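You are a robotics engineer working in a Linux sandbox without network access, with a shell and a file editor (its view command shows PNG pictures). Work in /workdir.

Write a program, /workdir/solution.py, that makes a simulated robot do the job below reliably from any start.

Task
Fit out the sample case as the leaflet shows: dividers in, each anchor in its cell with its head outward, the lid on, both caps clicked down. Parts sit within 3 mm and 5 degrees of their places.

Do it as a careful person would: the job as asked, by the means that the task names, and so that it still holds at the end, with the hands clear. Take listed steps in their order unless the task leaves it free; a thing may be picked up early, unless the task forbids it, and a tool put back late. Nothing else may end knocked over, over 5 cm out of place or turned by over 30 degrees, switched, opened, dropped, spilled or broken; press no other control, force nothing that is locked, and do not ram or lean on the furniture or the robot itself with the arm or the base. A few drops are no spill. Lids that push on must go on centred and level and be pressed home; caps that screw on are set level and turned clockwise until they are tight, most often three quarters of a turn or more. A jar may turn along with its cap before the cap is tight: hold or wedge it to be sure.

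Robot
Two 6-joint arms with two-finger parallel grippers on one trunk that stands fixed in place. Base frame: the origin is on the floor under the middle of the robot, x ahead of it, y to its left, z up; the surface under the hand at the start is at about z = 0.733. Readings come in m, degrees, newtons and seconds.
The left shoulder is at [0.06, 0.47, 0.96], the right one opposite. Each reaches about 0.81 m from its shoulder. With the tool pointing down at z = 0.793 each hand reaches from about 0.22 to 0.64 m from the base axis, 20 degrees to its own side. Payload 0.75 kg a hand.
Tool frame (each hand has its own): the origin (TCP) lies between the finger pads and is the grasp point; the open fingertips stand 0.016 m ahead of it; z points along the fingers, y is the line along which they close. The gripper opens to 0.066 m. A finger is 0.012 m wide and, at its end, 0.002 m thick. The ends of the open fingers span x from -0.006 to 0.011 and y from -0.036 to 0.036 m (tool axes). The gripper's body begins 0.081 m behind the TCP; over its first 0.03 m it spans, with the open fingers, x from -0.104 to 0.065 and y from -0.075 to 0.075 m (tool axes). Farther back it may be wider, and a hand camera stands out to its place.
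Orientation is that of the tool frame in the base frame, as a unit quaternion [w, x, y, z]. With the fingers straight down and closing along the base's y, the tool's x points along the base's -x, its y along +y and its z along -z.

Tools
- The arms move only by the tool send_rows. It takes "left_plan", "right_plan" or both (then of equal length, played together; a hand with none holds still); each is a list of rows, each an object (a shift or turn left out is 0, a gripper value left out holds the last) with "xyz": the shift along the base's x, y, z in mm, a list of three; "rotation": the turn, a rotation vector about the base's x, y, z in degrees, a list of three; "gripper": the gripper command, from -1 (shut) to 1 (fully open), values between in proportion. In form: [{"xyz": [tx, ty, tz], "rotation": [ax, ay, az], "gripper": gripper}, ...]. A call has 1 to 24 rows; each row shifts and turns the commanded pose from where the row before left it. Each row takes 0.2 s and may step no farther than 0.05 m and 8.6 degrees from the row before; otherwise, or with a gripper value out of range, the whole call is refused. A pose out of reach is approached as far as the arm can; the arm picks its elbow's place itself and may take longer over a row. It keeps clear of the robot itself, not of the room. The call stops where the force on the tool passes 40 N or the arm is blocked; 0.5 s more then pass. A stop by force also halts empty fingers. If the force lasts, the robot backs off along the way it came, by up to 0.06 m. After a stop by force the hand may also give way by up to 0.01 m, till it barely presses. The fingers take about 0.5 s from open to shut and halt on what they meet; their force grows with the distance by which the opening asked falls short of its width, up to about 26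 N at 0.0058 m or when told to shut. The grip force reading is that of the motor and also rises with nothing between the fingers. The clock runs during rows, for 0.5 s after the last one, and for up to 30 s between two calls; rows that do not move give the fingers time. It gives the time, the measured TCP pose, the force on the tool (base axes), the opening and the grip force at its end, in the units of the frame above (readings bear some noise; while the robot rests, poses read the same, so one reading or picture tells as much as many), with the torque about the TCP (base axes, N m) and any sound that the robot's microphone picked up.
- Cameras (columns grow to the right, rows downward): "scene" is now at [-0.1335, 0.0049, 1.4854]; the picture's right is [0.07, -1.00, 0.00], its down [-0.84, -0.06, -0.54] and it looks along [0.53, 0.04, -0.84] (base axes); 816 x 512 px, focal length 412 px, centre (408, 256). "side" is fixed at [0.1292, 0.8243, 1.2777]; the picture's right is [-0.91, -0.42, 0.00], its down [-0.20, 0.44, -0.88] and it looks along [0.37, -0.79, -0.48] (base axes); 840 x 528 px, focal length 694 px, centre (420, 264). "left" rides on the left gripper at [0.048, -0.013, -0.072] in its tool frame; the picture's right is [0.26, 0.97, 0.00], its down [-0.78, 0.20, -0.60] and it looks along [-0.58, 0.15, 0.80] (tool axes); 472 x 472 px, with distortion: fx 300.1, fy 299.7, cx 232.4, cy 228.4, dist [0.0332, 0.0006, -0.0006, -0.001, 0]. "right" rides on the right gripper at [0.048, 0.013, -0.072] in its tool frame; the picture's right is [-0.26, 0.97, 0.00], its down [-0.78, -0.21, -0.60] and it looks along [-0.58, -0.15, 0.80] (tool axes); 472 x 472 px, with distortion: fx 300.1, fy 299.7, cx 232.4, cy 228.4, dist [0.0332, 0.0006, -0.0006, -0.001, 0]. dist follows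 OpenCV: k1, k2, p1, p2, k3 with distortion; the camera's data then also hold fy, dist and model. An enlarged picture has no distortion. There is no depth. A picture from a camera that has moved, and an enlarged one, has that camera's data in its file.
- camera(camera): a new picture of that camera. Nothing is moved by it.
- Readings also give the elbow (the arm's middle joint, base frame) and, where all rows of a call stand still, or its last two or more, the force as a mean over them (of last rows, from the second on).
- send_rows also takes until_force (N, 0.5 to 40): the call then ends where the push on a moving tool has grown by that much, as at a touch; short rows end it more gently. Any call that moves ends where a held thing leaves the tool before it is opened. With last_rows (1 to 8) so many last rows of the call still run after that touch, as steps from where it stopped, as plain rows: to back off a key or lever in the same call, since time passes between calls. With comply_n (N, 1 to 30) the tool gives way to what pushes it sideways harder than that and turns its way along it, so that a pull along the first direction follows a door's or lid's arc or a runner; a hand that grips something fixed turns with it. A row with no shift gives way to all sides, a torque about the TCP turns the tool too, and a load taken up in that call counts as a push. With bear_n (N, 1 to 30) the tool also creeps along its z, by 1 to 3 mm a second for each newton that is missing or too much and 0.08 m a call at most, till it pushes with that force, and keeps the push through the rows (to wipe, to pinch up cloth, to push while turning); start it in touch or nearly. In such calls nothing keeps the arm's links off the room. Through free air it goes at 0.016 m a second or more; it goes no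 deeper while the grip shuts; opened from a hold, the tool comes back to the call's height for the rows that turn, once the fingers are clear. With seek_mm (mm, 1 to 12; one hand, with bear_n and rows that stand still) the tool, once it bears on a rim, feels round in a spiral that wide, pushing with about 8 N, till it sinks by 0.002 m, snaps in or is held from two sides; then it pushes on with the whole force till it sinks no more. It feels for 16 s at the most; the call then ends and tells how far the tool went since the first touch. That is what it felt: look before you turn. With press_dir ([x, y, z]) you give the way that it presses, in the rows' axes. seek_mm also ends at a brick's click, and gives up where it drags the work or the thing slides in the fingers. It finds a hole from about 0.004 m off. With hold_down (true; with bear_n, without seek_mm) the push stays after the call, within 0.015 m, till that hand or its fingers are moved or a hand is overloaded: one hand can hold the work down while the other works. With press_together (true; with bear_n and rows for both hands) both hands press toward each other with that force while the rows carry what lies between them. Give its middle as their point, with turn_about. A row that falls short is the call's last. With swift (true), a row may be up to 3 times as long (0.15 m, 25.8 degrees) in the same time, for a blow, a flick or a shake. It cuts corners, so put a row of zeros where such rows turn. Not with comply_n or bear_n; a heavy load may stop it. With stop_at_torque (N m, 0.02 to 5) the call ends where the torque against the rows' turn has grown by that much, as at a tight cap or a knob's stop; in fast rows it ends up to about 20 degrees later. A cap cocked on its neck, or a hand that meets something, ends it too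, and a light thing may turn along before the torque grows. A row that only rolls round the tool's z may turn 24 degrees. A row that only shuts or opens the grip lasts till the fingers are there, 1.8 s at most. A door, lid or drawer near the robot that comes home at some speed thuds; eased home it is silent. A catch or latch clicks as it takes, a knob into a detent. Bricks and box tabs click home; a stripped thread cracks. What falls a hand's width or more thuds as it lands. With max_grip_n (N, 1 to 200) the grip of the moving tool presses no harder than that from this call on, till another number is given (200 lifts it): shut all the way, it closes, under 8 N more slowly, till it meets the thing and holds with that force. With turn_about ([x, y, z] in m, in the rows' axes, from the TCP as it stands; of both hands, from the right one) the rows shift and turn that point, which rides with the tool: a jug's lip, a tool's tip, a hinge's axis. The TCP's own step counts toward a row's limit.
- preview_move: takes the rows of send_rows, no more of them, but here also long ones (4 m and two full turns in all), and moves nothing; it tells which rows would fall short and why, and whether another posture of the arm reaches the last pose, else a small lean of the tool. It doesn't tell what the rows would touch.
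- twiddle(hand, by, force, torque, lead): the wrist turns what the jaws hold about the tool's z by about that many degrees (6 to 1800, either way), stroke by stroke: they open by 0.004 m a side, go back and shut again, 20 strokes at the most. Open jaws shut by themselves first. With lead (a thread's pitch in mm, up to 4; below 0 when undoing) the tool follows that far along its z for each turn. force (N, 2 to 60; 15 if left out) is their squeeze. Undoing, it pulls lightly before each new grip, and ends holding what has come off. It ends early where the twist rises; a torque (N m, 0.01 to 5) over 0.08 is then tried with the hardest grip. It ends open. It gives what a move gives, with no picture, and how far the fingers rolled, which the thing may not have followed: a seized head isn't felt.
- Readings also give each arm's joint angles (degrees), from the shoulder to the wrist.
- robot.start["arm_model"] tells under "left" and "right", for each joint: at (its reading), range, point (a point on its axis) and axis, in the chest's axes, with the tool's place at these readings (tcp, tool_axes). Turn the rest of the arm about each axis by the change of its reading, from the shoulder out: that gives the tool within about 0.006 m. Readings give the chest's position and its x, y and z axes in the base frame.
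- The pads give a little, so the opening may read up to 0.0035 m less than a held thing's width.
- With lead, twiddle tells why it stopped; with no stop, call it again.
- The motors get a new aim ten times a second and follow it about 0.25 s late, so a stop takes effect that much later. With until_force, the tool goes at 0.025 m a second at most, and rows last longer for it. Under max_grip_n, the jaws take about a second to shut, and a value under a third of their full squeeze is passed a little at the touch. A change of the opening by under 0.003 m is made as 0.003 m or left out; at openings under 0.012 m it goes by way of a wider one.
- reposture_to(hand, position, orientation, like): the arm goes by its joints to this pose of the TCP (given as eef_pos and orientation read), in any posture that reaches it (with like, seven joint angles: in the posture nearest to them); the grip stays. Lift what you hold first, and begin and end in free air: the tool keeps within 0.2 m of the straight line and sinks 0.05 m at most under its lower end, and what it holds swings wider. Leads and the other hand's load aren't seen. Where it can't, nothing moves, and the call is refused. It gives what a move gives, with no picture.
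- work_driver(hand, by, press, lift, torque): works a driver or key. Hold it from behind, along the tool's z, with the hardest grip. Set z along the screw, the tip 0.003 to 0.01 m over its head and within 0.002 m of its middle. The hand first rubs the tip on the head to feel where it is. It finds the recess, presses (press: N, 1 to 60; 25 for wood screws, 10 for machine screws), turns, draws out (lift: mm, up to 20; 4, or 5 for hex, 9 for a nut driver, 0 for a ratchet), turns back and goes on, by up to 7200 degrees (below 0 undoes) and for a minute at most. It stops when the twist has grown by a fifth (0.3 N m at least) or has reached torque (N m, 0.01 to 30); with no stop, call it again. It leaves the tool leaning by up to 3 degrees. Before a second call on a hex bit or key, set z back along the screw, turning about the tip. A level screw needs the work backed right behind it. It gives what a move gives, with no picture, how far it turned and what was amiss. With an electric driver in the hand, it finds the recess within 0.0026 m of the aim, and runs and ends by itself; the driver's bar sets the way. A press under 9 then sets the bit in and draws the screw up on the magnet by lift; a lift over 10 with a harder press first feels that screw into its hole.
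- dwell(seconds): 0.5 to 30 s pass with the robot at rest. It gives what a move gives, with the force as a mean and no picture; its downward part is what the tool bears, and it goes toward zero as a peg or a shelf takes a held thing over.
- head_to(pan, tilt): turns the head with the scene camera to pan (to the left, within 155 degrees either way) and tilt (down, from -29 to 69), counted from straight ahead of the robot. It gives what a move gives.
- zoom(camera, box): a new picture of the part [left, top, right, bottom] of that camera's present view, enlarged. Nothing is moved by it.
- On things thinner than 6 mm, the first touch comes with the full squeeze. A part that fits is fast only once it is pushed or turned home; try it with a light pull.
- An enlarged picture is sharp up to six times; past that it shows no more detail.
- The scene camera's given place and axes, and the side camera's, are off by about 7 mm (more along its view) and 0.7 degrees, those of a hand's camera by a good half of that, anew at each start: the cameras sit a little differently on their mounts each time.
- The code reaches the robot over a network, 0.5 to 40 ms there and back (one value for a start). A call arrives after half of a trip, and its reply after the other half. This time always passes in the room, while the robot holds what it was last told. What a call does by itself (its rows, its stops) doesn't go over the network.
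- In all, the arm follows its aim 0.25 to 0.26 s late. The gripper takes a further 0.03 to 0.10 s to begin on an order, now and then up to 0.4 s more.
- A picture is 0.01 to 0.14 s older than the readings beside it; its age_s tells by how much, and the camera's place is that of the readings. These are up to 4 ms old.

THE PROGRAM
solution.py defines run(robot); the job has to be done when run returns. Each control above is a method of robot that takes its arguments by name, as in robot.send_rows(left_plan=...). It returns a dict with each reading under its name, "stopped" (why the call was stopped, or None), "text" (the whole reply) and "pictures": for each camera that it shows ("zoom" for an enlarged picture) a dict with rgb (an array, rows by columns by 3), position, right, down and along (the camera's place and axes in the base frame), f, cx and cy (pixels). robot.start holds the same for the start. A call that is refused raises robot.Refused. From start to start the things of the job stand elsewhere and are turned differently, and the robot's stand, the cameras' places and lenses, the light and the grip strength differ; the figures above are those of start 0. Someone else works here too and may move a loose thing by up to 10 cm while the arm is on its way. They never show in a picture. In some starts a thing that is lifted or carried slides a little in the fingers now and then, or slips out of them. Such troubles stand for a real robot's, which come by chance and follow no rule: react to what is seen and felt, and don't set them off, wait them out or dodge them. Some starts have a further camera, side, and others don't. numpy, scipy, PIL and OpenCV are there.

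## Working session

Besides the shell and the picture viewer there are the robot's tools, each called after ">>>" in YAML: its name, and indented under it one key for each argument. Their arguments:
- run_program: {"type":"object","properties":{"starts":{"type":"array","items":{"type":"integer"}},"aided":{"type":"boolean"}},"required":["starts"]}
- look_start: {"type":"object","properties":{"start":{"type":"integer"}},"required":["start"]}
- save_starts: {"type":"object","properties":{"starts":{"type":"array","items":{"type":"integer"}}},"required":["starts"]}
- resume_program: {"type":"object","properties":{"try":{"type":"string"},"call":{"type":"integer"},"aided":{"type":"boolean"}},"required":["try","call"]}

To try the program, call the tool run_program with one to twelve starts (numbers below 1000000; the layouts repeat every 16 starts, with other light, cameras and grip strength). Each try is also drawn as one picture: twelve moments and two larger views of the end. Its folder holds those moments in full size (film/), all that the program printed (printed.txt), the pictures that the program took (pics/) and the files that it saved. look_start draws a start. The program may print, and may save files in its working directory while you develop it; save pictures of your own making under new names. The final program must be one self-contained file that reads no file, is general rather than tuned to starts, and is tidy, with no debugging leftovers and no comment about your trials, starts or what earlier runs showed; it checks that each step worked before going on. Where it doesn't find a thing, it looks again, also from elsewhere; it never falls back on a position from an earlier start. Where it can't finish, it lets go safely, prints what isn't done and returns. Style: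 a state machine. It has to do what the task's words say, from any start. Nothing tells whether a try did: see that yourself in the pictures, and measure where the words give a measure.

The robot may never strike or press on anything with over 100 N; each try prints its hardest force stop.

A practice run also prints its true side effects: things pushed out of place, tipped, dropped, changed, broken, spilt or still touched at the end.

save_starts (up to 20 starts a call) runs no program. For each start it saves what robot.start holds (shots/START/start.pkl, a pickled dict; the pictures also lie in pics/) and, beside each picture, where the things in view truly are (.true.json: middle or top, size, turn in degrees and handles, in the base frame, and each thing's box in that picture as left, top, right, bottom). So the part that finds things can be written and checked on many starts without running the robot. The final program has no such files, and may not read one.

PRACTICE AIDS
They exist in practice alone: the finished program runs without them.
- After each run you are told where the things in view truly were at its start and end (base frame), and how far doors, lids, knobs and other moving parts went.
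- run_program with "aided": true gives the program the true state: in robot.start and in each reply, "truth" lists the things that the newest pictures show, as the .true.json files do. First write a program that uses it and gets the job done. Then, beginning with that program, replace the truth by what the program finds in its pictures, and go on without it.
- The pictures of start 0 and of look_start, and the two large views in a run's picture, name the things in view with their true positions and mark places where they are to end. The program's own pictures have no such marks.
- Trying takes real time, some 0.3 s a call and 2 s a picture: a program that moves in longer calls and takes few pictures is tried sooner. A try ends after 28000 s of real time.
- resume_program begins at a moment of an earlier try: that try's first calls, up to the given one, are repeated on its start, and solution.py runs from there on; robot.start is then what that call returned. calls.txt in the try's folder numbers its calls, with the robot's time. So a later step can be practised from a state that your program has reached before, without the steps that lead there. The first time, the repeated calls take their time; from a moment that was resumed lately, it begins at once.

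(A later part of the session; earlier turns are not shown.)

View /workdir/tmp/sc0.png

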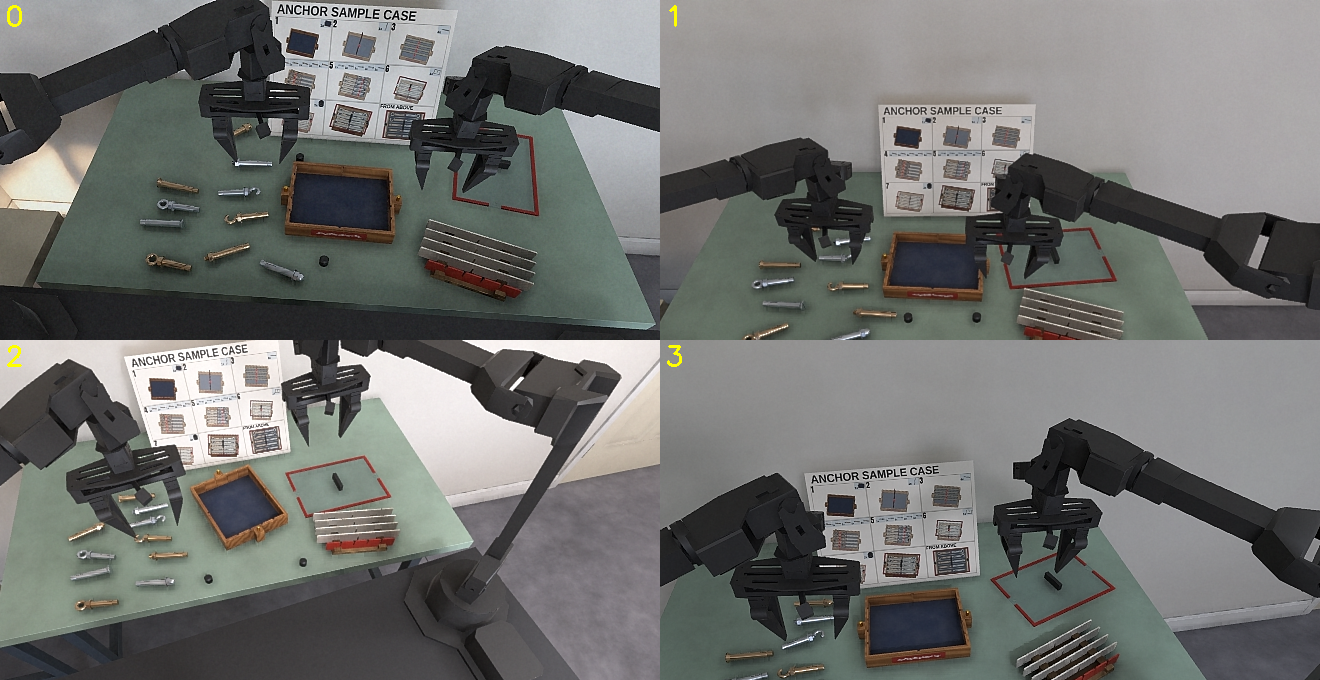

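View /workdir/tmp/sc1.png

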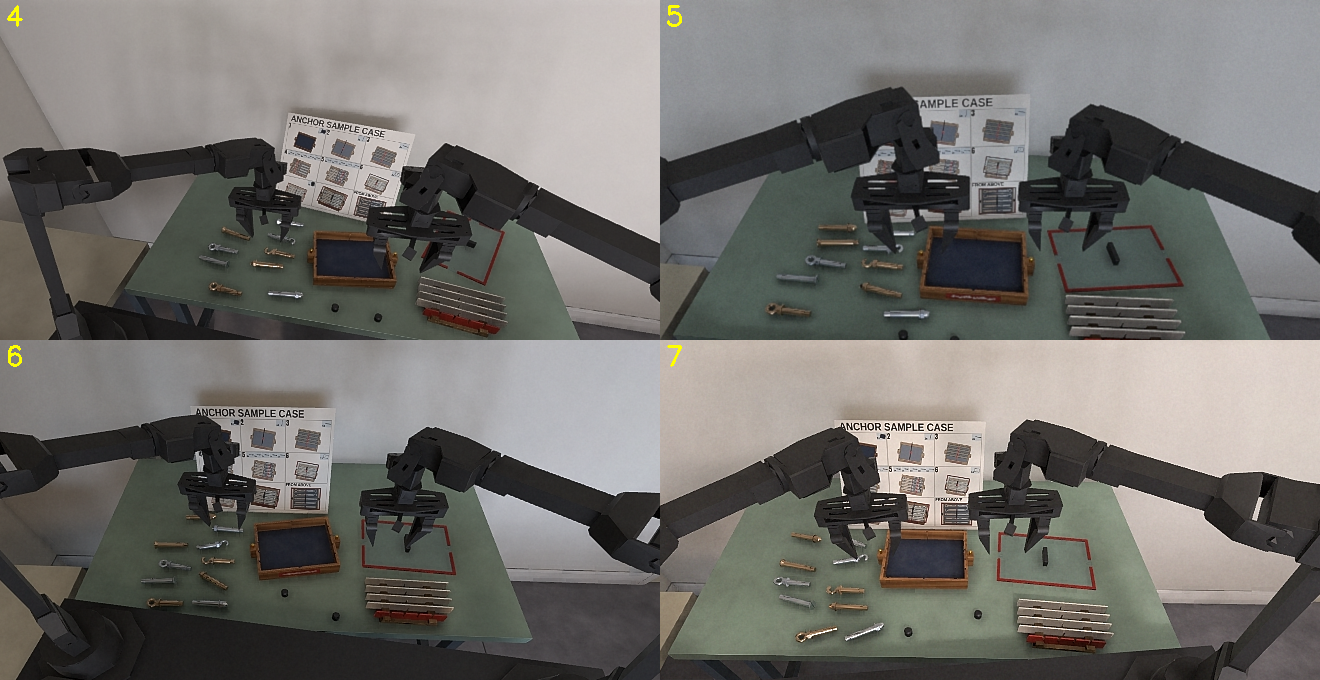

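View /workdir/tmp/sc2.png

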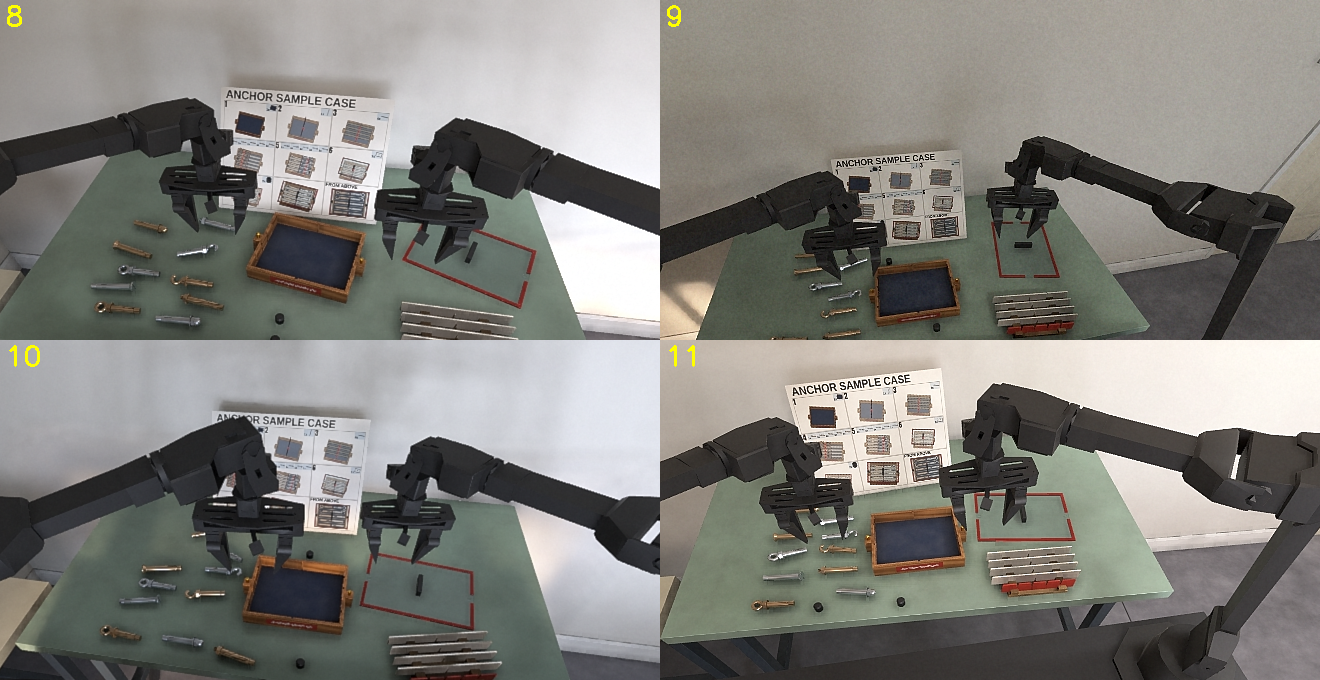

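View /workdir/tmp/sc3.png

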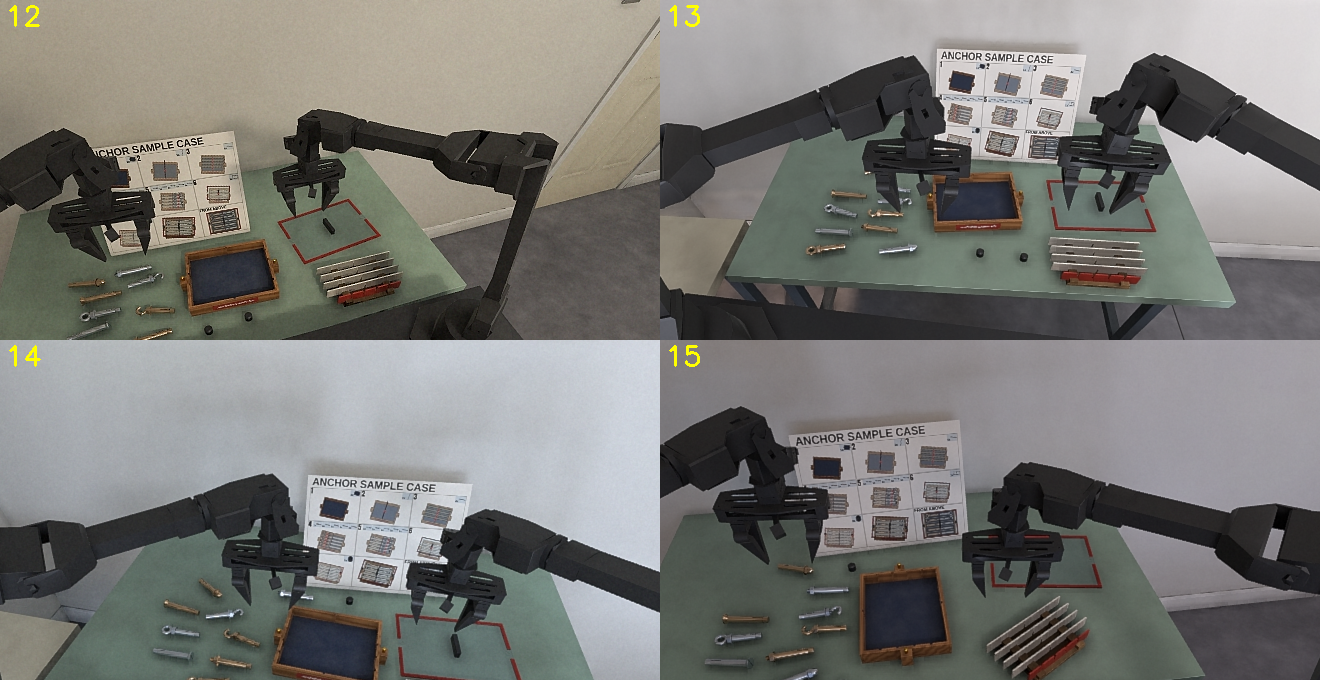

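```bash
cd /workdir; python3 -c "
import json,glob
for i in range(16):
    T={}
    for f in glob.glob(f'shots/{i}/pics/*.true.json'):
        for t in json.load(open(f))['things']:
            T[(t['name'],tuple(t['centre']))]=t
    print('---',i)
    for k,t in sorted(T.items()):
        if 'anchor' in k[0] or 'white' in k[0]: continue
        print(t['name'],t['centre'],t['size'],t['yaw'],t['foot_top_z'], {a:b for a,b in t.items() if a not in ('name','centre','size','yaw','foot_top_z','box','tilt')})
    print([ (t['size']) for k,t in sorted(T.items()) if 'white' in k[0]])
    print(' | '.join(f\"{k[0][0]}{k[0].split()[1][0]} {t['centre'][0]:.2f} {t['centre'][1]:.2f} {t['yaw']:.0f}\" for k,t in sorted(T.items()) if 'anchor' in k[0]), set(tuple(t['size']) for k,t in T.items() if 'anchor' in k[0]))
"
```

```text
--- 0
red cross divider [0.301, -0.331, 0.756] [0.182, 0.003, 0.029] -108.0 [0.742, 0.771] {}
wooden sample case [0.49, -0.068, 0.758] [0.271, 0.193, 0.05] -92.0 [0.733, 0.783] {}
[[0.224, 0.003, 0.029], [0.224, 0.003, 0.029], [0.224, 0.003, 0.029], [0.224, 0.003, 0.029]]
gc 0.51 0.31 81 | gd 0.70 0.21 -52 | ge 0.30 0.29 82 | gh 0.43 0.14 107 | gs 0.34 0.17 117 | sc 0.40 0.33 -91 | sd 0.30 0.05 -111 | se 0.45 0.30 87 | sh 0.50 0.17 -87 | ss 0.60 0.15 95 {(0.024, 0.029, 0.099), (0.024, 0.024, 0.098), (0.024, 0.028, 0.099)}
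--- 1
red cross divider [0.339, -0.237, 0.748] [0.182, 0.003, 0.029] -105.0 [0.734, 0.763] {}
wooden sample case [0.553, 0.057, 0.75] [0.271, 0.193, 0.05] -91.0 [0.725, 0.775] {}
[[0.224, 0.003, 0.029], [0.224, 0.003, 0.029], [0.224, 0.003, 0.029], [0.224, 0.003, 0.029]]
gc 0.54 0.45 94 | gd 0.69 0.42 -109 | ge 0.34 0.42 122 | gh 0.48 0.27 96 | gs 0.40 0.19 90 | sc 0.42 0.41 -94 | sd 0.34 0.24 -73 | se 0.49 0.45 106 | sh 0.57 0.31 -93 | ss 0.64 0.29 106 {(0.024, 0.029, 0.099), (0.024, 0.024, 0.098), (0.024, 0.028, 0.099)}
--- 2
red cross divider [0.324, -0.388, 0.76] [0.182, 0.003, 0.029] -104.0 [0.746, 0.775] {}
wooden sample case [0.572, -0.122, 0.762] [0.271, 0.193, 0.05] 11.0 [0.737, 0.787] {}
[[0.224, 0.003, 0.029], [0.224, 0.003, 0.029], [0.224, 0.003, 0.029], [0.224, 0.003, 0.029]]
gc 0.71 0.15 82 | gd 0.62 0.30 -80 | ge 0.38 0.29 79 | gh 0.54 0.13 73 | gs 0.47 0.10 77 | sc 0.48 0.29 -95 | sd 0.39 0.14 -107 | se 0.53 0.28 68 | sh 0.60 0.13 -97 | ss 0.65 0.12 91 {(0.024, 0.029, 0.099), (0.024, 0.024, 0.098), (0.024, 0.028, 0.099)}
--- 3
red cross divider [0.327, -0.387, 0.76] [0.182, 0.003, 0.029] -67.0 [0.746, 0.775] {}
wooden sample case [0.529, -0.036, 0.762] [0.271, 0.193, 0.05] -91.0 [0.737, 0.787] {}
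[[0.224, 0.003, 0.029], [0.224, 0.003, 0.029], [0.224, 0.003, 0.029], [0.224, 0.003, 0.029]]
gc 0.50 0.34 91 | gd 0.65 0.21 -100 | ge 0.32 0.35 92 | gh 0.44 0.23 95 | gs 0.38 0.14 68 | sc 0.37 0.33 -79 | sd 0.30 0.17 -90 | se 0.43 0.35 102 | sh 0.53 0.23 -76 | ss 0.59 0.21 94 {(0.024, 0.029, 0.099), (0.024, 0.024, 0.098), (0.024, 0.028, 0.099)}
--- 4
red cross divider [0.389, -0.324, 0.744] [0.182, 0.003, 0.029] -96.0 [0.73, 0.759] {}
wooden sample case [0.548, -0.027, 0.746] [0.271, 0.193, 0.05] 100.0 [0.721, 0.771] {}
[[0.224, 0.003, 0.029], [0.224, 0.003, 0.029], [0.224, 0.003, 0.029], [0.224, 0.003, 0.029]]
gc 0.57 0.35 80 | gd 0.74 0.36 -124 | ge 0.35 0.31 88 | gh 0.52 0.20 90 | gs 0.47 0.22 98 | sc 0.45 0.39 -98 | sd 0.38 0.14 -85 | se 0.50 0.37 90 | sh 0.59 0.20 -103 | ss 0.67 0.20 95 {(0.024, 0.029, 0.099), (0.024, 0.024, 0.098), (0.024, 0.028, 0.099)}
--- 5
red cross divider [0.309, -0.305, 0.752] [0.182, 0.003, 0.029] -87.0 [0.737, 0.766] {}
wooden sample case [0.495, 0.01, 0.753] [0.271, 0.193, 0.05] -89.0 [0.728, 0.778] {}
[[0.224, 0.003, 0.029], [0.224, 0.003, 0.029], [0.224, 0.003, 0.029], [0.224, 0.003, 0.029]]
gc 0.54 0.35 99 | gd 0.59 0.36 -90 | ge 0.33 0.41 89 | gh 0.47 0.23 89 | gs 0.40 0.22 81 | sc 0.42 0.41 -92 | sd 0.35 0.15 -87 | se 0.47 0.36 87 | sh 0.53 0.23 -90 | ss 0.58 0.22 98 {(0.024, 0.029, 0.099), (0.024, 0.024, 0.098), (0.024, 0.028, 0.099)}
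--- 6
red cross divider [0.297, -0.243, 0.745] [0.182, 0.003, 0.029] -86.0 [0.731, 0.76] {}
wooden sample case [0.491, 0.087, 0.747] [0.271, 0.193, 0.05] -74.0 [0.722, 0.772] {}
[[0.224, 0.003, 0.029], [0.224, 0.003, 0.029], [0.224, 0.003, 0.029], [0.224, 0.003, 0.029]]
gc 0.45 0.47 100 | gd 0.58 0.41 -84 | ge 0.25 0.41 99 | gh 0.41 0.31 97 | gs 0.34 0.30 68 | sc 0.32 0.46 -82 | sd 0.27 0.29 -87 | se 0.38 0.43 88 | sh 0.47 0.34 -75 | ss 0.54 0.31 95 {(0.024, 0.029, 0.099), (0.024, 0.024, 0.098), (0.024, 0.028, 0.099)}
--- 7
red cross divider [0.251, -0.327, 0.758] [0.182, 0.003, 0.029] -100.0 [0.744, 0.773] {}
wooden sample case [0.551, -0.008, 0.76] [0.271, 0.193, 0.05] 84.0 [0.735, 0.785] {}
[[0.224, 0.003, 0.029], [0.224, 0.003, 0.029], [0.224, 0.003, 0.029], [0.224, 0.003, 0.029]]
gc 0.56 0.35 73 | gd 0.67 0.35 -112 | ge 0.33 0.27 107 | gh 0.46 0.21 86 | gs 0.40 0.20 84 | sc 0.43 0.34 -113 | sd 0.33 0.15 -73 | se 0.50 0.36 80 | sh 0.57 0.20 -86 | ss 0.64 0.21 63 {(0.024, 0.029, 0.099), (0.024, 0.024, 0.098), (0.024, 0.028, 0.099)}
--- 8
red cross divider [0.281, -0.273, 0.762] [0.182, 0.003, 0.029] -92.0 [0.748, 0.777] {}
wooden sample case [0.515, 0.044, 0.764] [0.271, 0.193, 0.05] -102.0 [0.739, 0.789] {}
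[[0.224, 0.003, 0.029], [0.224, 0.003, 0.029], [0.224, 0.003, 0.029], [0.224, 0.003, 0.029]]
gc 0.48 0.47 77 | gd 0.57 0.45 -105 | ge 0.32 0.44 93 | gh 0.41 0.30 89 | gs 0.36 0.26 82 | sc 0.37 0.47 -86 | sd 0.31 0.30 -90 | se 0.42 0.43 91 | sh 0.50 0.31 -74 | ss 0.59 0.28 80 {(0.024, 0.029, 0.099), (0.024, 0.024, 0.098), (0.024, 0.028, 0.099)}
--- 9
red cross divider [0.295, -0.313, 0.747] [0.182, 0.003, 0.029] -91.0 [0.732, 0.761] {}
wooden sample case [0.464, 0.019, 0.748] [0.271, 0.193, 0.05] -87.0 [0.723, 0.773] {}
[[0.224, 0.003, 0.029], [0.224, 0.003, 0.029], [0.224, 0.003, 0.029], [0.224, 0.003, 0.029]]
gc 0.59 0.35 99 | gd 0.66 0.36 -95 | ge 0.34 0.37 91 | gh 0.42 0.24 97 | gs 0.34 0.23 96 | sc 0.23 0.30 -90 | sd 0.29 0.20 -81 | se 0.52 0.29 97 | sh 0.47 0.23 -85 | ss 0.60 0.22 114 {(0.024, 0.029, 0.099), (0.024, 0.024, 0.098), (0.024, 0.028, 0.099)}
--- 10
red cross divider [0.252, -0.318, 0.749] [0.182, 0.003, 0.029] -84.0 [0.735, 0.764] {}
wooden sample case [0.477, 0.011, 0.751] [0.271, 0.193, 0.05] -97.0 [0.726, 0.776] {}
[[0.224, 0.003, 0.029], [0.224, 0.003, 0.029], [0.224, 0.003, 0.029], [0.224, 0.003, 0.029]]
gc 0.55 0.37 97 | gd 0.70 0.27 -76 | ge 0.34 0.42 80 | gh 0.47 0.24 97 | gs 0.30 0.15 72 | sc 0.44 0.40 -86 | sd 0.33 0.27 -99 | se 0.49 0.37 83 | sh 0.55 0.21 -98 | ss 0.61 0.21 62 {(0.024, 0.029, 0.099), (0.024, 0.024, 0.098), (0.024, 0.028, 0.099)}
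--- 11
red cross divider [0.345, -0.312, 0.757] [0.182, 0.003, 0.029] -93.0 [0.742, 0.771] {}
wooden sample case [0.547, -0.031, 0.758] [0.271, 0.193, 0.05] -91.0 [0.733, 0.783] {}
[[0.224, 0.003, 0.029], [0.224, 0.003, 0.029], [0.224, 0.003, 0.029], [0.224, 0.003, 0.029]]
gc 0.62 0.30 89 | gd 0.72 0.28 -96 | ge 0.40 0.33 88 | gh 0.55 0.18 79 | gs 0.48 0.18 88 | sc 0.48 0.32 -97 | sd 0.40 0.13 -104 | se 0.55 0.31 103 | sh 0.60 0.17 -93 | ss 0.66 0.19 97 {(0.024, 0.029, 0.099), (0.024, 0.024, 0.098), (0.024, 0.028, 0.099)}
--- 12
red cross divider [0.282, -0.378, 0.75] [0.182, 0.003, 0.029] -90.0 [0.736, 0.765] {}
wooden sample case [0.446, -0.032, 0.752] [0.271, 0.193, 0.05] -92.0 [0.727, 0.777] {}
[[0.224, 0.003, 0.029], [0.224, 0.003, 0.029], [0.224, 0.003, 0.029], [0.224, 0.003, 0.029]]
gc 0.48 0.31 92 | gd 0.53 0.35 -102 | ge 0.30 0.32 99 | gh 0.39 0.18 75 | gs 0.32 0.19 97 | sc 0.38 0.34 -83 | sd 0.25 0.12 -89 | se 0.42 0.31 92 | sh 0.50 0.20 -86 | ss 0.54 0.23 94 {(0.024, 0.029, 0.099), (0.024, 0.024, 0.098), (0.024, 0.028, 0.099)}
--- 13
red cross divider [0.375, -0.292, 0.759] [0.182, 0.003, 0.029] -87.0 [0.745, 0.774] {}
wooden sample case [0.598, 0.027, 0.761] [0.271, 0.193, 0.05] -80.0 [0.736, 0.786] {}
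[[0.224, 0.003, 0.029], [0.224, 0.003, 0.029], [0.224, 0.003, 0.029], [0.224, 0.003, 0.029]]
gc 0.58 0.39 93 | gd 0.70 0.33 -69 | ge 0.39 0.40 111 | gh 0.52 0.27 96 | gs 0.47 0.27 91 | sc 0.44 0.39 -89 | sd 0.41 0.21 -77 | se 0.52 0.40 81 | sh 0.57 0.25 -88 | ss 0.62 0.27 89 {(0.024, 0.029, 0.099), (0.024, 0.024, 0.098), (0.024, 0.028, 0.099)}
--- 14
red cross divider [0.27, -0.268, 0.76] [0.182, 0.003, 0.029] -91.0 [0.745, 0.774] {}
wooden sample case [0.452, 0.015, 0.761] [0.271, 0.193, 0.05] -93.0 [0.736, 0.786] {}
[[0.224, 0.003, 0.029], [0.224, 0.003, 0.029], [0.224, 0.003, 0.029], [0.224, 0.003, 0.029]]
gc 0.52 0.42 81 | gd 0.60 0.36 -126 | ge 0.31 0.28 105 | gh 0.45 0.23 76 | gs 0.37 0.24 90 | sc 0.37 0.38 -93 | sd 0.29 0.12 -106 | se 0.44 0.39 92 | sh 0.52 0.29 -75 | ss 0.62 0.12 90 {(0.024, 0.029, 0.099), (0.024, 0.024, 0.098), (0.024, 0.028, 0.099)}
--- 15
red cross divider [0.339, -0.258, 0.761] [0.182, 0.003, 0.029] -55.0 [0.747, 0.776] {}
wooden sample case [0.478, 0.074, 0.763] [0.271, 0.193, 0.05] 5.0 [0.738, 0.788] {}
[[0.224, 0.003, 0.029], [0.224, 0.003, 0.029], [0.224, 0.003, 0.029], [0.224, 0.003, 0.029]]
gc 0.48 0.43 88 | gd 0.64 0.35 -107 | ge 0.25 0.41 94 | gh 0.44 0.25 94 | gs 0.38 0.32 102 | sc 0.36 0.44 -96 | sd 0.32 0.29 -72 | se 0.43 0.44 99 | sh 0.49 0.26 -84 | ss 0.56 0.26 93 {(0.024, 0.029, 0.099), (0.024, 0.024, 0.098), (0.024, 0.028, 0.099)}
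```

```bash
cd /workdir; cat > solution.py <<'EOF'
import numpy as np, pickle, time
def proj(p, X):
    d=np.array(X)-p['position']
    z=d@p['along']
    return p['cx']+p['f']*(d@p['right'])/z, p['cy']+p['f']*(d@p['down'])/z
def run(robot):
    print([a for a in dir(robot) if not a.startswith('_')])
    print(robot.start.get('truth'))
    r=robot.send_rows(left_plan=[{'xyz':[-5,40,5]}]*10,right_plan=[{'xyz':[-5,-35,12]}]*10)
    print(r['text'], list(r), list(r['pictures']))
    r=robot.head_to(pan=0,tilt=50)
    print(r['text'], list(r['pictures']))
    r=robot.camera(camera='scene')
    print(r['text'], list(r))
    p=r['pictures']['scene']
    out=[p]
    for X,w in [([0.72,-0.08,0.86],220),([0.70,-0.17,0.78],70),([0.70,-0.0,0.78],100),([0.73,-0.0,0.86],100),([0.73,-0.15,0.86],100),([0.76,-0.0,0.94],100),([0.76,-0.15,0.94],100),([0.49,-0.068,0.758],140),([0.35,-0.347,0.756],150),([0.58,-0.4,0.74],150),([0.45,0.23,0.74],140),([0.32,0.2,0.74],140),([0.33,-0.0,0.74],100)]:
        u,v=proj(p,X)
        h=w*512/816
        box=[int(max(0,u-w/2)),int(max(0,v-h/2)),int(u+w/2),int(v+h/2)]
        t=time.time()
        r=robot.zoom(camera='scene',box=box)
        z=r['pictures']['zoom']
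        print(box,time.time()-t,{k:(v if k!='rgb' else v.shape) for k,v in z.items()})
        out.append(z)
    print(r['text'])
    r=robot.zoom(camera='scene',box=[300,200,400,300]);z=r['pictures']['zoom']
    print({k:(v if k!='rgb' else v.shape) for k,v in z.items()})
    for box in ([0,0,472,472],[136,100,336,300],[186,150,286,200]):
        r=robot.zoom(camera='left',box=box);z=r['pictures']['zoom']
        print(r['text'],{k:(v if k!='rgb' else v.shape) for k,v in z.items()})
    pickle.dump(out,open('z.pkl','wb'))
EOF
```

```text
(no output)
```

>>> run_program:
  starts: [0]
  aided: true

```text
start 0: the program ran to its end; ended at 5 s after 20 calls; force stops 0; side effects: none; picture: runs/002_start0/film.png
truly, at the start (base frame, m): wooden sample case middle [0.49, -0.068, 0.758], turned -92.0 degrees; red cross divider middle [0.301, -0.331, 0.756], turned -108.0 degrees; white long divider middle [0.326, -0.339, 0.756], turned -108.0 degrees; white long divider middle [0.35, -0.347, 0.756], turned -108.0 degrees; white long divider middle [0.375, -0.355, 0.756], turned -108.0 degrees; white long divider middle [0.4, -0.363, 0.756], turned -108.0 degrees; gold countersunk anchor middle [0.51, 0.314, 0.742], turned 81.0 degrees; gold stud anchor middle [0.335, 0.171, 0.743], turned 117.0 degrees; gold dome anchor middle [0.705, 0.206, 0.743], turned -52.0 degrees; gold hook anchor middle [0.431, 0.142, 0.744], turned 107.0 degrees; gold eye anchor middle [0.298, 0.288, 0.744], turned 82.0 degrees; silver countersunk anchor middle [0.401, 0.326, 0.742], turned -91.0 degrees; silver stud anchor middle [0.6, 0.149, 0.743], turned 95.0 degrees; silver dome anchor middle [0.299, 0.05, 0.743], turned -111.0 degrees; silver hook anchor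 middle [0.503, 0.166, 0.744], turned -87.0 degrees; silver eye anchor middle [0.45, 0.301, 0.744], turned 87.0 degrees
truly, at the end (base frame, m): wooden sample case middle [0.49, -0.068, 0.758], turned -92.0 degrees; red cross divider middle [0.301, -0.331, 0.756], turned -108.0 degrees; white long divider middle [0.326, -0.339, 0.756], turned -108.0 degrees; white long divider middle [0.35, -0.347, 0.756], turned -108.0 degrees; white long divider middle [0.375, -0.355, 0.756], turned -108.0 degrees; white long divider middle [0.4, -0.363, 0.756], turned -108.0 degrees; gold countersunk anchor middle [0.51, 0.314, 0.742], turned 81.0 degrees; gold stud anchor middle [0.335, 0.171, 0.743], turned 117.0 degrees; gold dome anchor middle [0.705, 0.206, 0.743], turned -52.0 degrees; gold hook anchor middle [0.431, 0.142, 0.744], turned 107.0 degrees; gold eye anchor middle [0.298, 0.288, 0.744], turned 82.0 degrees; silver countersunk anchor middle [0.401, 0.326, 0.742], turned -91.0 degrees; silver stud anchor middle [0.6, 0.149, 0.743], turned 95.0 degrees; silver dome anchor middle [0.299, 0.05, 0.743], turned -111.0 degrees; silver hook anchor middle [0.503, 0.166, 0.744], turned -87.0 degrees; silver eye anchor middle [0.45, 0.301, 0.744], turned 87.0 degrees
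: 0.026, 'rgb': (512, 816, 3)}
[493, 187, 643, 281] 0.4195582866668701 {'position': array([-1.2470e-01,  2.0000e-04,  1.4958e+00]), 'right': array([ 0.0016, -1.    ,  0.    ]), 'down': array([-0.7661, -0.0012, -0.6427]), 'along': array([ 0.6427,  0.001 , -0.7661]), 'f': 2244.0, 'cx': -462.4, 'cy': 375.7, 'age_s': 0.043, 'rgb': (512, 816, 3)}
[238, 231, 378, 319] 0.4049389362335205 {'position': array([-1.2470e-01,  2.0000e-04,  1.4958e+00]), 'right': array([ 0.0016, -1.    ,  0.    ]), 'down': array([-0.7661, -0.0012, -0.6427]), 'along': array([ 0.6427,  0.001 , -0.7661]), 'f': 2400.0, 'cx': 989.8, 'cy': 145.5, 'age_s': 0.049, 'rgb': (512, 816, 3)}
[243, 281, 383, 368] 0.40772318840026855 {'position': array([-1.2470e-01,  2.0000e-04,  1.4958e+00]), 'right': array([ 0.0016, -1.    ,  0.    ]), 'down': array([-0.7661, -0.0012, -0.6427]), 'along': array([ 0.6427,  0.001 , -0.7661]), 'f': 2404.2, 'cx': 961.7, 'cy': -143.3, 'age_s': 0.032, 'rgb': (512, 816, 3)}
[358, 289, 458, 352] 0.43123936653137207 {'position': array([-1.2470e-01,  2.0000e-04,  1.4958e+00]), 'right': array([ 0.0016, -1.    ,  0.    ]), 'down': array([-0.7661, -0.0012, -0.6427]), 'along': array([ 0.6427,  0.001 , -0.7661]), 'f': 3352.3, 'cx': 408.0, 'cy': -268.2, 'age_s': 0.049, 'rgb': (512, 816, 3)}
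8.13 times; it has an f, cx and cy of its own
{'position': array([-1.2470e-01,  2.0000e-04,  1.4958e+00]), 'right': array([ 0.0016, -1.    ,  0.    ]), 'down': array([-0.7661, -0.0012, -0.6427]), 'along': array([ 0.6427,  0.001 , -0.7661]), 'f': 2112.0, 'cx': 705.0, 'cy': 286.7, 'age_s': 0.032, 'rgb': (512, 816, 3)}
1.02 times; it has an f, cx and cy of its own {'position': array([0.2492, 0.4755, 1.1524]), 'right': array([-0.2538,  0.9672,  0.0029]), 'down': array([0.7903, 0.2058, 0.5772]), 'along': array([ 0.5576,  0.1488, -0.8167]), 'f': 305.7, 'cx': 231.9, 'cy': 228.2, 'age_s': 0.052, 'rgb': (472, 472, 3)}
2.37 times; it has an f, cx and cy of its own {'position': array([0.2492, 0.4755, 1.1524]), 'right': array([-0.2538,  0.9672,  0.0029]), 'down': array([0.7903, 0.2058, 0.5772]), 'along': array([ 0.5576,  0.1488, -0.8167]), 'f': 710.6, 'cx': 227.2, 'cy': 302.3, 'age_s': 0.025, 'rgb': (472, 472, 3)}
4.73 times; it has an f, cx and cy of its own {'position': array([0.2492, 0.4755, 1.1524]), 'right': array([-0.2538,  0.9672,  0.0029]), 'down': array([0.7903, 0.2058, 0.5772]), 'along': array([ 0.5576,  0.1488, -0.8167]), 'f': 1418.3, 'cx': 219.0, 'cy': 488.1, 'age_s': 0.041, 'rgb': (472, 472, 3)}
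```

```bash
cd /workdir; ls runs/002_start0 runs/002_start0/*/; head -c 7000 runs/002_start0/printed.txt | cut -c1-600; cat runs/002_start0/calls.txt | cut -c1-200
```

```text
runs/002_start0:
calls.txt
film
film.png
pics
printed.txt
solution.py
z.pkl

runs/002_start0/film/:
00_0s.png
01_0s.png
02_0s.png
03_4s.png
04_4s.png
05_4s.png
06_4s.png
07_4s.png
08_4s.png
09_5s.png
10_5s.png
11_5s.png

runs/002_start0/pics/:
000_left.json
000_left.png
000_right.json
000_right.png
000_scene.json
000_scene.png
000_side.json
000_side.png
003_scene.json
003_scene.png
004_zoom.json
004_zoom.png
005_zoom.json
005_zoom.png
006_zoom.json
006_zoom.png
007_zoom.json
007_zoom.png
008_zoom.json
008_zoom.png
009_zoom.json
009_zoom.png
010_zoom.json
010_zoom.png
011_zoom.json
011_zoom.png
012_zoom.json
012_zoom.png
013_zoom.json
013_zoom.png
014_zoom.json
014_zoom.png
015_zoom.json
015_zoom.png
016_zoom.json
016_zoom.png
017_zoom.json
017_zoom.png
018_zoom.json
018_zoom.png
019_zoom.json
019_zoom.png
020_zoom.json
020_zoom.png
['Refused', 'start']
[{'name': 'wooden sample case', 'centre': [0.49, -0.068, 0.758], 'size': [0.271, 0.193, 0.05], 'yaw': -92.0, 'tilt': 0, 'foot_top_z': [0.733, 0.783]}, {'name': 'red cross divider', 'centre': [0.301, -0.331, 0.756], 'size': [0.182, 0.003, 0.029], 'yaw': -108.0, 'tilt': 0, 'foot_top_z': [0.742, 0.771]}, {'name': 'white long divider', 'centre': [0.326, -0.339, 0.756], 'size': [0.224, 0.003, 0.029], 'yaw': -108.0, 'tilt': 0, 'foot_top_z': [0.742, 0.771]}, {'name': 'white long divider', 'centre': [0.35, -0.347, 0.756], 'size': [0.224, 0.003, 0.029], 'yaw': -108.0, 'tilt': 0, 'foot_top_z': [0.742, 0
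time: 2.6
left_eef_pos: [0.2957, 0.4864, 1.0795]
left_orientation: [-0.012, 0.0, 1.0, -0.002]
left_force: [3.5, -0.8, 0.8]
left_wrist_torque: [0.06, -0.07, 0.13]
left_finger_gap: 0.066
left_finger_force: 0.0
left_joint angles: [-4.0, -22.2, 0.0, 108.6, 0.1, 95.0, -4.1]
left_elbow: [0.002, 0.4661, 1.26]
right_eef_pos: [0.3054, -0.5624, 1.0867]
right_orientation: [-0.008, -0.001, 1.0, 0.0]
right_force: [-6.6, 3.3, -5.9]
right_wrist_torque: [-0.09, -0.07, -0.11]
right_finger_gap: 0.066
right_finger_force: 0.1
right_joint angles: [-20.4, -17.5, 0.0, 103.2, -0.3, 95.2, -20.6]
right_elbow: [0.0281, -0.4581, 1.2639]
left joints allow a turn about the tool's z of: [170.0, -180.0]
right joints allow a turn about the tool's z of: [190.0, -150.0]
chest position: [0.0, -0.0001, 0.96]
chest axes: [[1.0, 0.0, 0.0], [0.0, 1.0, 0.0], [0.0, 0.0, 1.0]]
head pan, tilt: [3.8, 57.6] ['stopped', 'text', 'time', 'left_eef_pos', 'left_orientation', 'left_force', 'left_wrist_torque', 'left_finger_gap', 'left_finger_force', 'left_joint angles', 'left_elbow', 'right_eef_pos', 'right_orientation', 'right_force', 'right_wrist_torque', 'right_finger_gap', 'right_finger_force', 'right_joint angles', 'right_elbow', "left joints allow a turn about the tool's z of", "right joints allow a turn about the tool's z of", 'chest position', 'chest axes', 'head pan, tilt', 'truth', 'pictures'] []
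time: 3.7
left_eef_pos: [0.2954, 0.4864, 1.0797]
left_orientation: [-0.012, 0.002, 1.0, -0.002]
left_force: [4.5, -1.8, -0.9]
left_wrist_torque: [0.12, -0.12, 0.08]
left_finger_gap: 0.066
left_finger_force: 0.1
left_joint angles: [-4.1, -22.2, 0.0, 108.6, 0.1, 95.1, -4.3]
left_elbow: [0.002, 0.4661, 1.26]
right_eef_pos: [0.3054, -0.5627, 1.0867]
right_orientation: [-0.009, -0.002, 1.0, 0.004]
right_force: [-5.2, 3.7, -5.5]
right_wrist_torque: [-0.1, -0.1, -0.11]
right_finger_gap: 0.066
right_finger_force: 0.0
right_joint angles: [-20.7, -17.4, 0.0, 103.1, 0.0, 95.4, -20.9]
right_elbow: [0.0291, -0.458, 1.264]
chest position: [0.0, -0.0001, 0.96]
chest axes: [[1.0, 0.0, 0.0], [0.0, 1.0, 0.0], [0.0, 0.0, 1.0]]
head pan, tilt: [0.1, 50.0] []
taken ['stopped', 'text', 'taken', 'truth', 'pictures']
[330, 91, 550, 229] 0.4281458854675293 {'position': array([-1.2470e-01,  2.0000e-04,  1.4958e+00]), 'right': array([ 0.0016, -1.    ,  0.    ]), 'down': array([-0.7661, -0.0012, -0.6427]), 'along': array([ 0.6427,  0.001 , -0.7661]), 'f': 1530.0, 'cx': 289.3, 'cy': 612.1, 'age_s': 0.048, 'rgb': (512, 816, 3)}
[438, 168, 508, 212] 0.4749283790588379 {'position': array([-1.2470e-01,  2.0000e-04,  1.4958e+00]), 'right': array([ 0.0016, -1.    ,  0.    ]), 'down': array([-0.7661, -0.0012, -0.6427]), 'along': array([ 0.6427,  0.001 , -0.7661]), 'f': 4799.9, 'cx': -348.4, 'cy': 1024.0, 'age_s': 0.031, 'rgb': (512, 816, 3)}
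[358, 158, 458, 221] 0.4266355037689209 {'position': array([-1.2470e-01,  2.0000e-04,  1.4958e+00]), 'right': array([ 0.0016, -1.    ,  0.    ]), 'down': array([-0.7661, -0.0012, -0.6427]), 'along': array([ 0.6427,  0.001 , -0.7661]), 'f': 3352.3, 'cx': 408.0, 'cy': 796.4, 'age_s': 0.048, 'rgb': (512, 816, 3)}
[358, 126, 458, 189] 0.39566516876220703 {'position': array([-1.2470e-01,  2.0000e-04,  1.4958e+00]), 'right': array([ 0.0016, -1.    ,  0.    ]), 'down': array([-0.7661, -0.0012, -0.6427]), 'along': array([ 0.6427,  0.001 , -0.7661]), 'f': 3352.3, 'cx': 408.0, 'cy': 1056.5, 'age_s': 0.031, 'rgb': (512, 816, 3)}
[418, 126, 518, 189] 0.396040678024292 {'position': array([-1.2470e-01,  2.0000e-04,  1.4958e+00]), 'right': array([ 0.0016, -1.    ,  0.    ]), 'down': array([-0.7661, -0.0012, -0.6427]), 'along': array([ 0.6427,  0.001 , -0.7661]), 'f': 3352.3, 'cx': -79.6, 'cy': 1056.5, 'age_s': 0.037, 'rgb': (512, 816, 3)}
[358, 91, 458, 154] 0.4772822856903076 {'position': array([-1.2470e-01,  2.0000e-04,  1.4958e+00]), 'right': array([ 0.0016, -1.    ,  0.    ]), 'down': array([-0.7661, -0.0012, -0.6427]), 'along': array([ 0.6427,  0.001 , -0.7661]), 'f': 3352.3, 'cx': 408.0, 'cy': 1341.0, 'age_s': 0.02, 'rgb': (512, 816, 3)}
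[420, 91, 520, 154] 0.3924858570098877 {'position': array([-1.2470e-01,  2.0000e-04,  1.4958e+00]), 'right': array([ 0.0016, -1.    ,  0.    ]), 'down': array([-0.7661, -0.0012, -0.6427]), 'along': array([ 0.6427,  0.001 , -0.7661]), 'f': 3352.3, 'cx': -95.9, 'cy': 1341.0, 'age_s': 0.037, 'rgb': (512, 816, 3)}
[367, 213, 507, 301] 0.3859999179840088 {'position': array([-1.2470e-01,  2.0000e-04,  1.4958e+00]), 'right': array([ 0.0016, -1.    ,  0.    ]), 'down': array([-0.7661, -0.0012, -0.6427])
1 2.6 s send_rows
2 3.7 s head_to
3 3.7 s camera
4 3.8 s zoom
5 3.8 s zoom
6 3.9 s zoom
7 3.9 s zoom
8 4.0 s zoom
9 4.0 s zoom
10 4.1 s zoom
11 4.1 s zoom
12 4.2 s zoom
13 4.2 s zoom
14 4.2 s zoom
15 4.3 s zoom
16 4.3 s zoom
17 4.4 s zoom
18 4.4 s zoom
19 4.5 s zoom
20 4.5 s zoom
```

View /workdir/runs/002_start0/film.png

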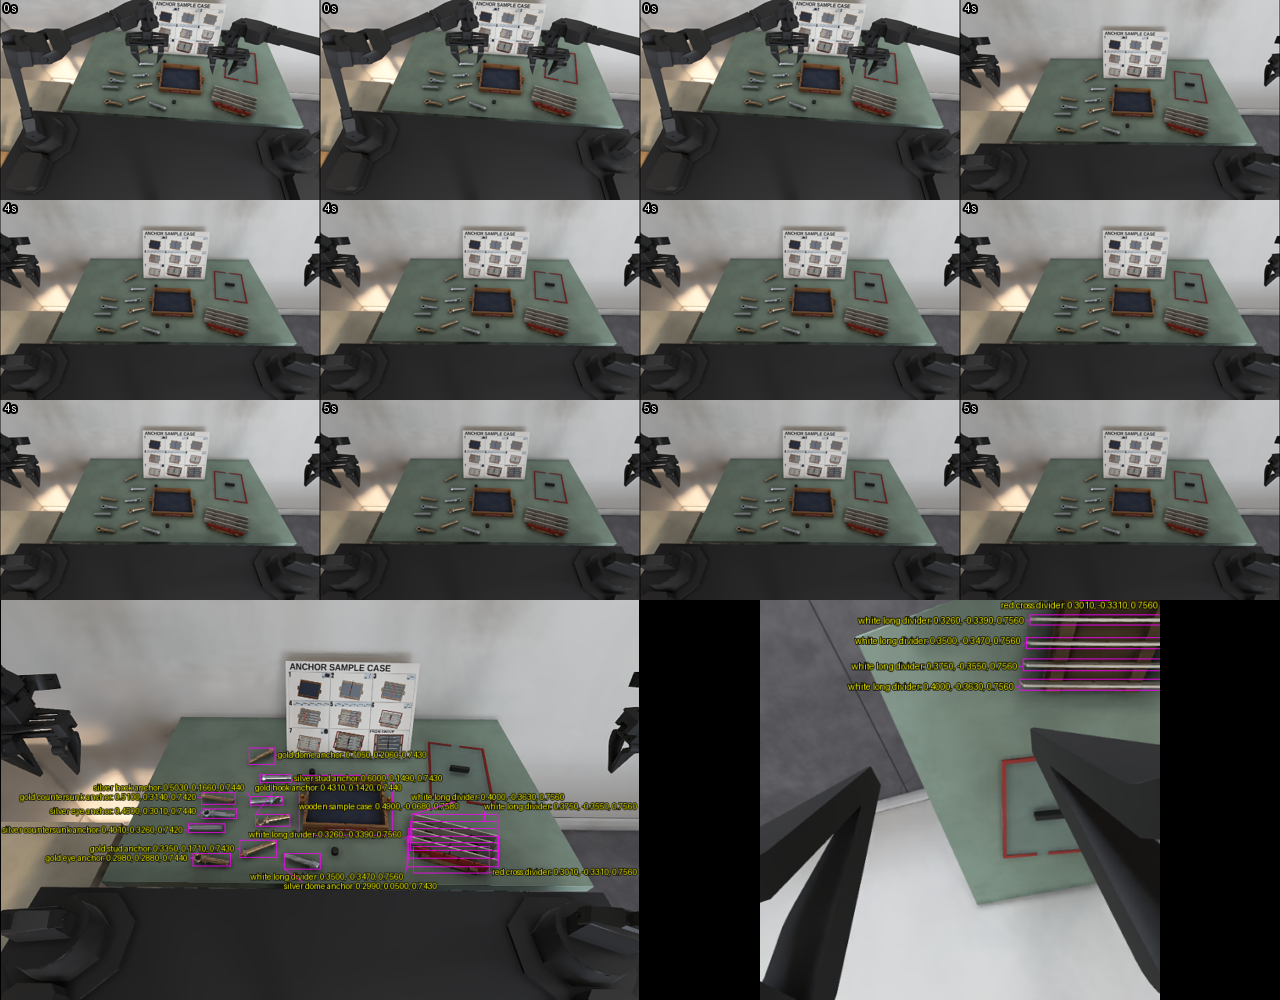

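```bash
cd /workdir; cat > mont.py <<'EOF'
import sys, cv2, numpy as np
def mont(files,out,cols=2,scale=1.0):
    ims=[cv2.imread(f) if isinstance(f,str) else f for f in files]
    h=max(i.shape[0] for i in ims); w=max(i.shape[1] for i in ims)
    rows=(len(ims)+cols-1)//cols
    G=np.zeros((rows*h,cols*w,3),np.uint8)
    for k,i in enumerate(ims):
        G[k//cols*h:k//cols*h+i.shape[0],k%cols*w:k%cols*w+i.shape[1]]=i
        if isinstance(files[k],str): cv2.putText(G,files[k].split('/')[-1][:-4],(k%cols*w+3,k//cols*h+14),0,0.45/min(1,scale),(0,255,255),1)
    if scale!=1: G=cv2.resize(G,None,fx=scale,fy=scale,interpolation=cv2.INTER_AREA if scale<1 else cv2.INTER_CUBIC)
    cv2.imwrite(out,G)
if __name__=='__main__':
    mont(sys.argv[4:],sys.argv[1],int(sys.argv[2]),float(sys.argv[3]))
EOF
P=runs/002_start0/pics; python3 mont.py tmp/a.png 2 1 $P/00{4,5,6,7,8,9}_zoom.png;  python3 mont.py tmp/b.png 2 1 $P/01{1,2,3,4,5,6}_zoom.png
```

```text
(no output)
```

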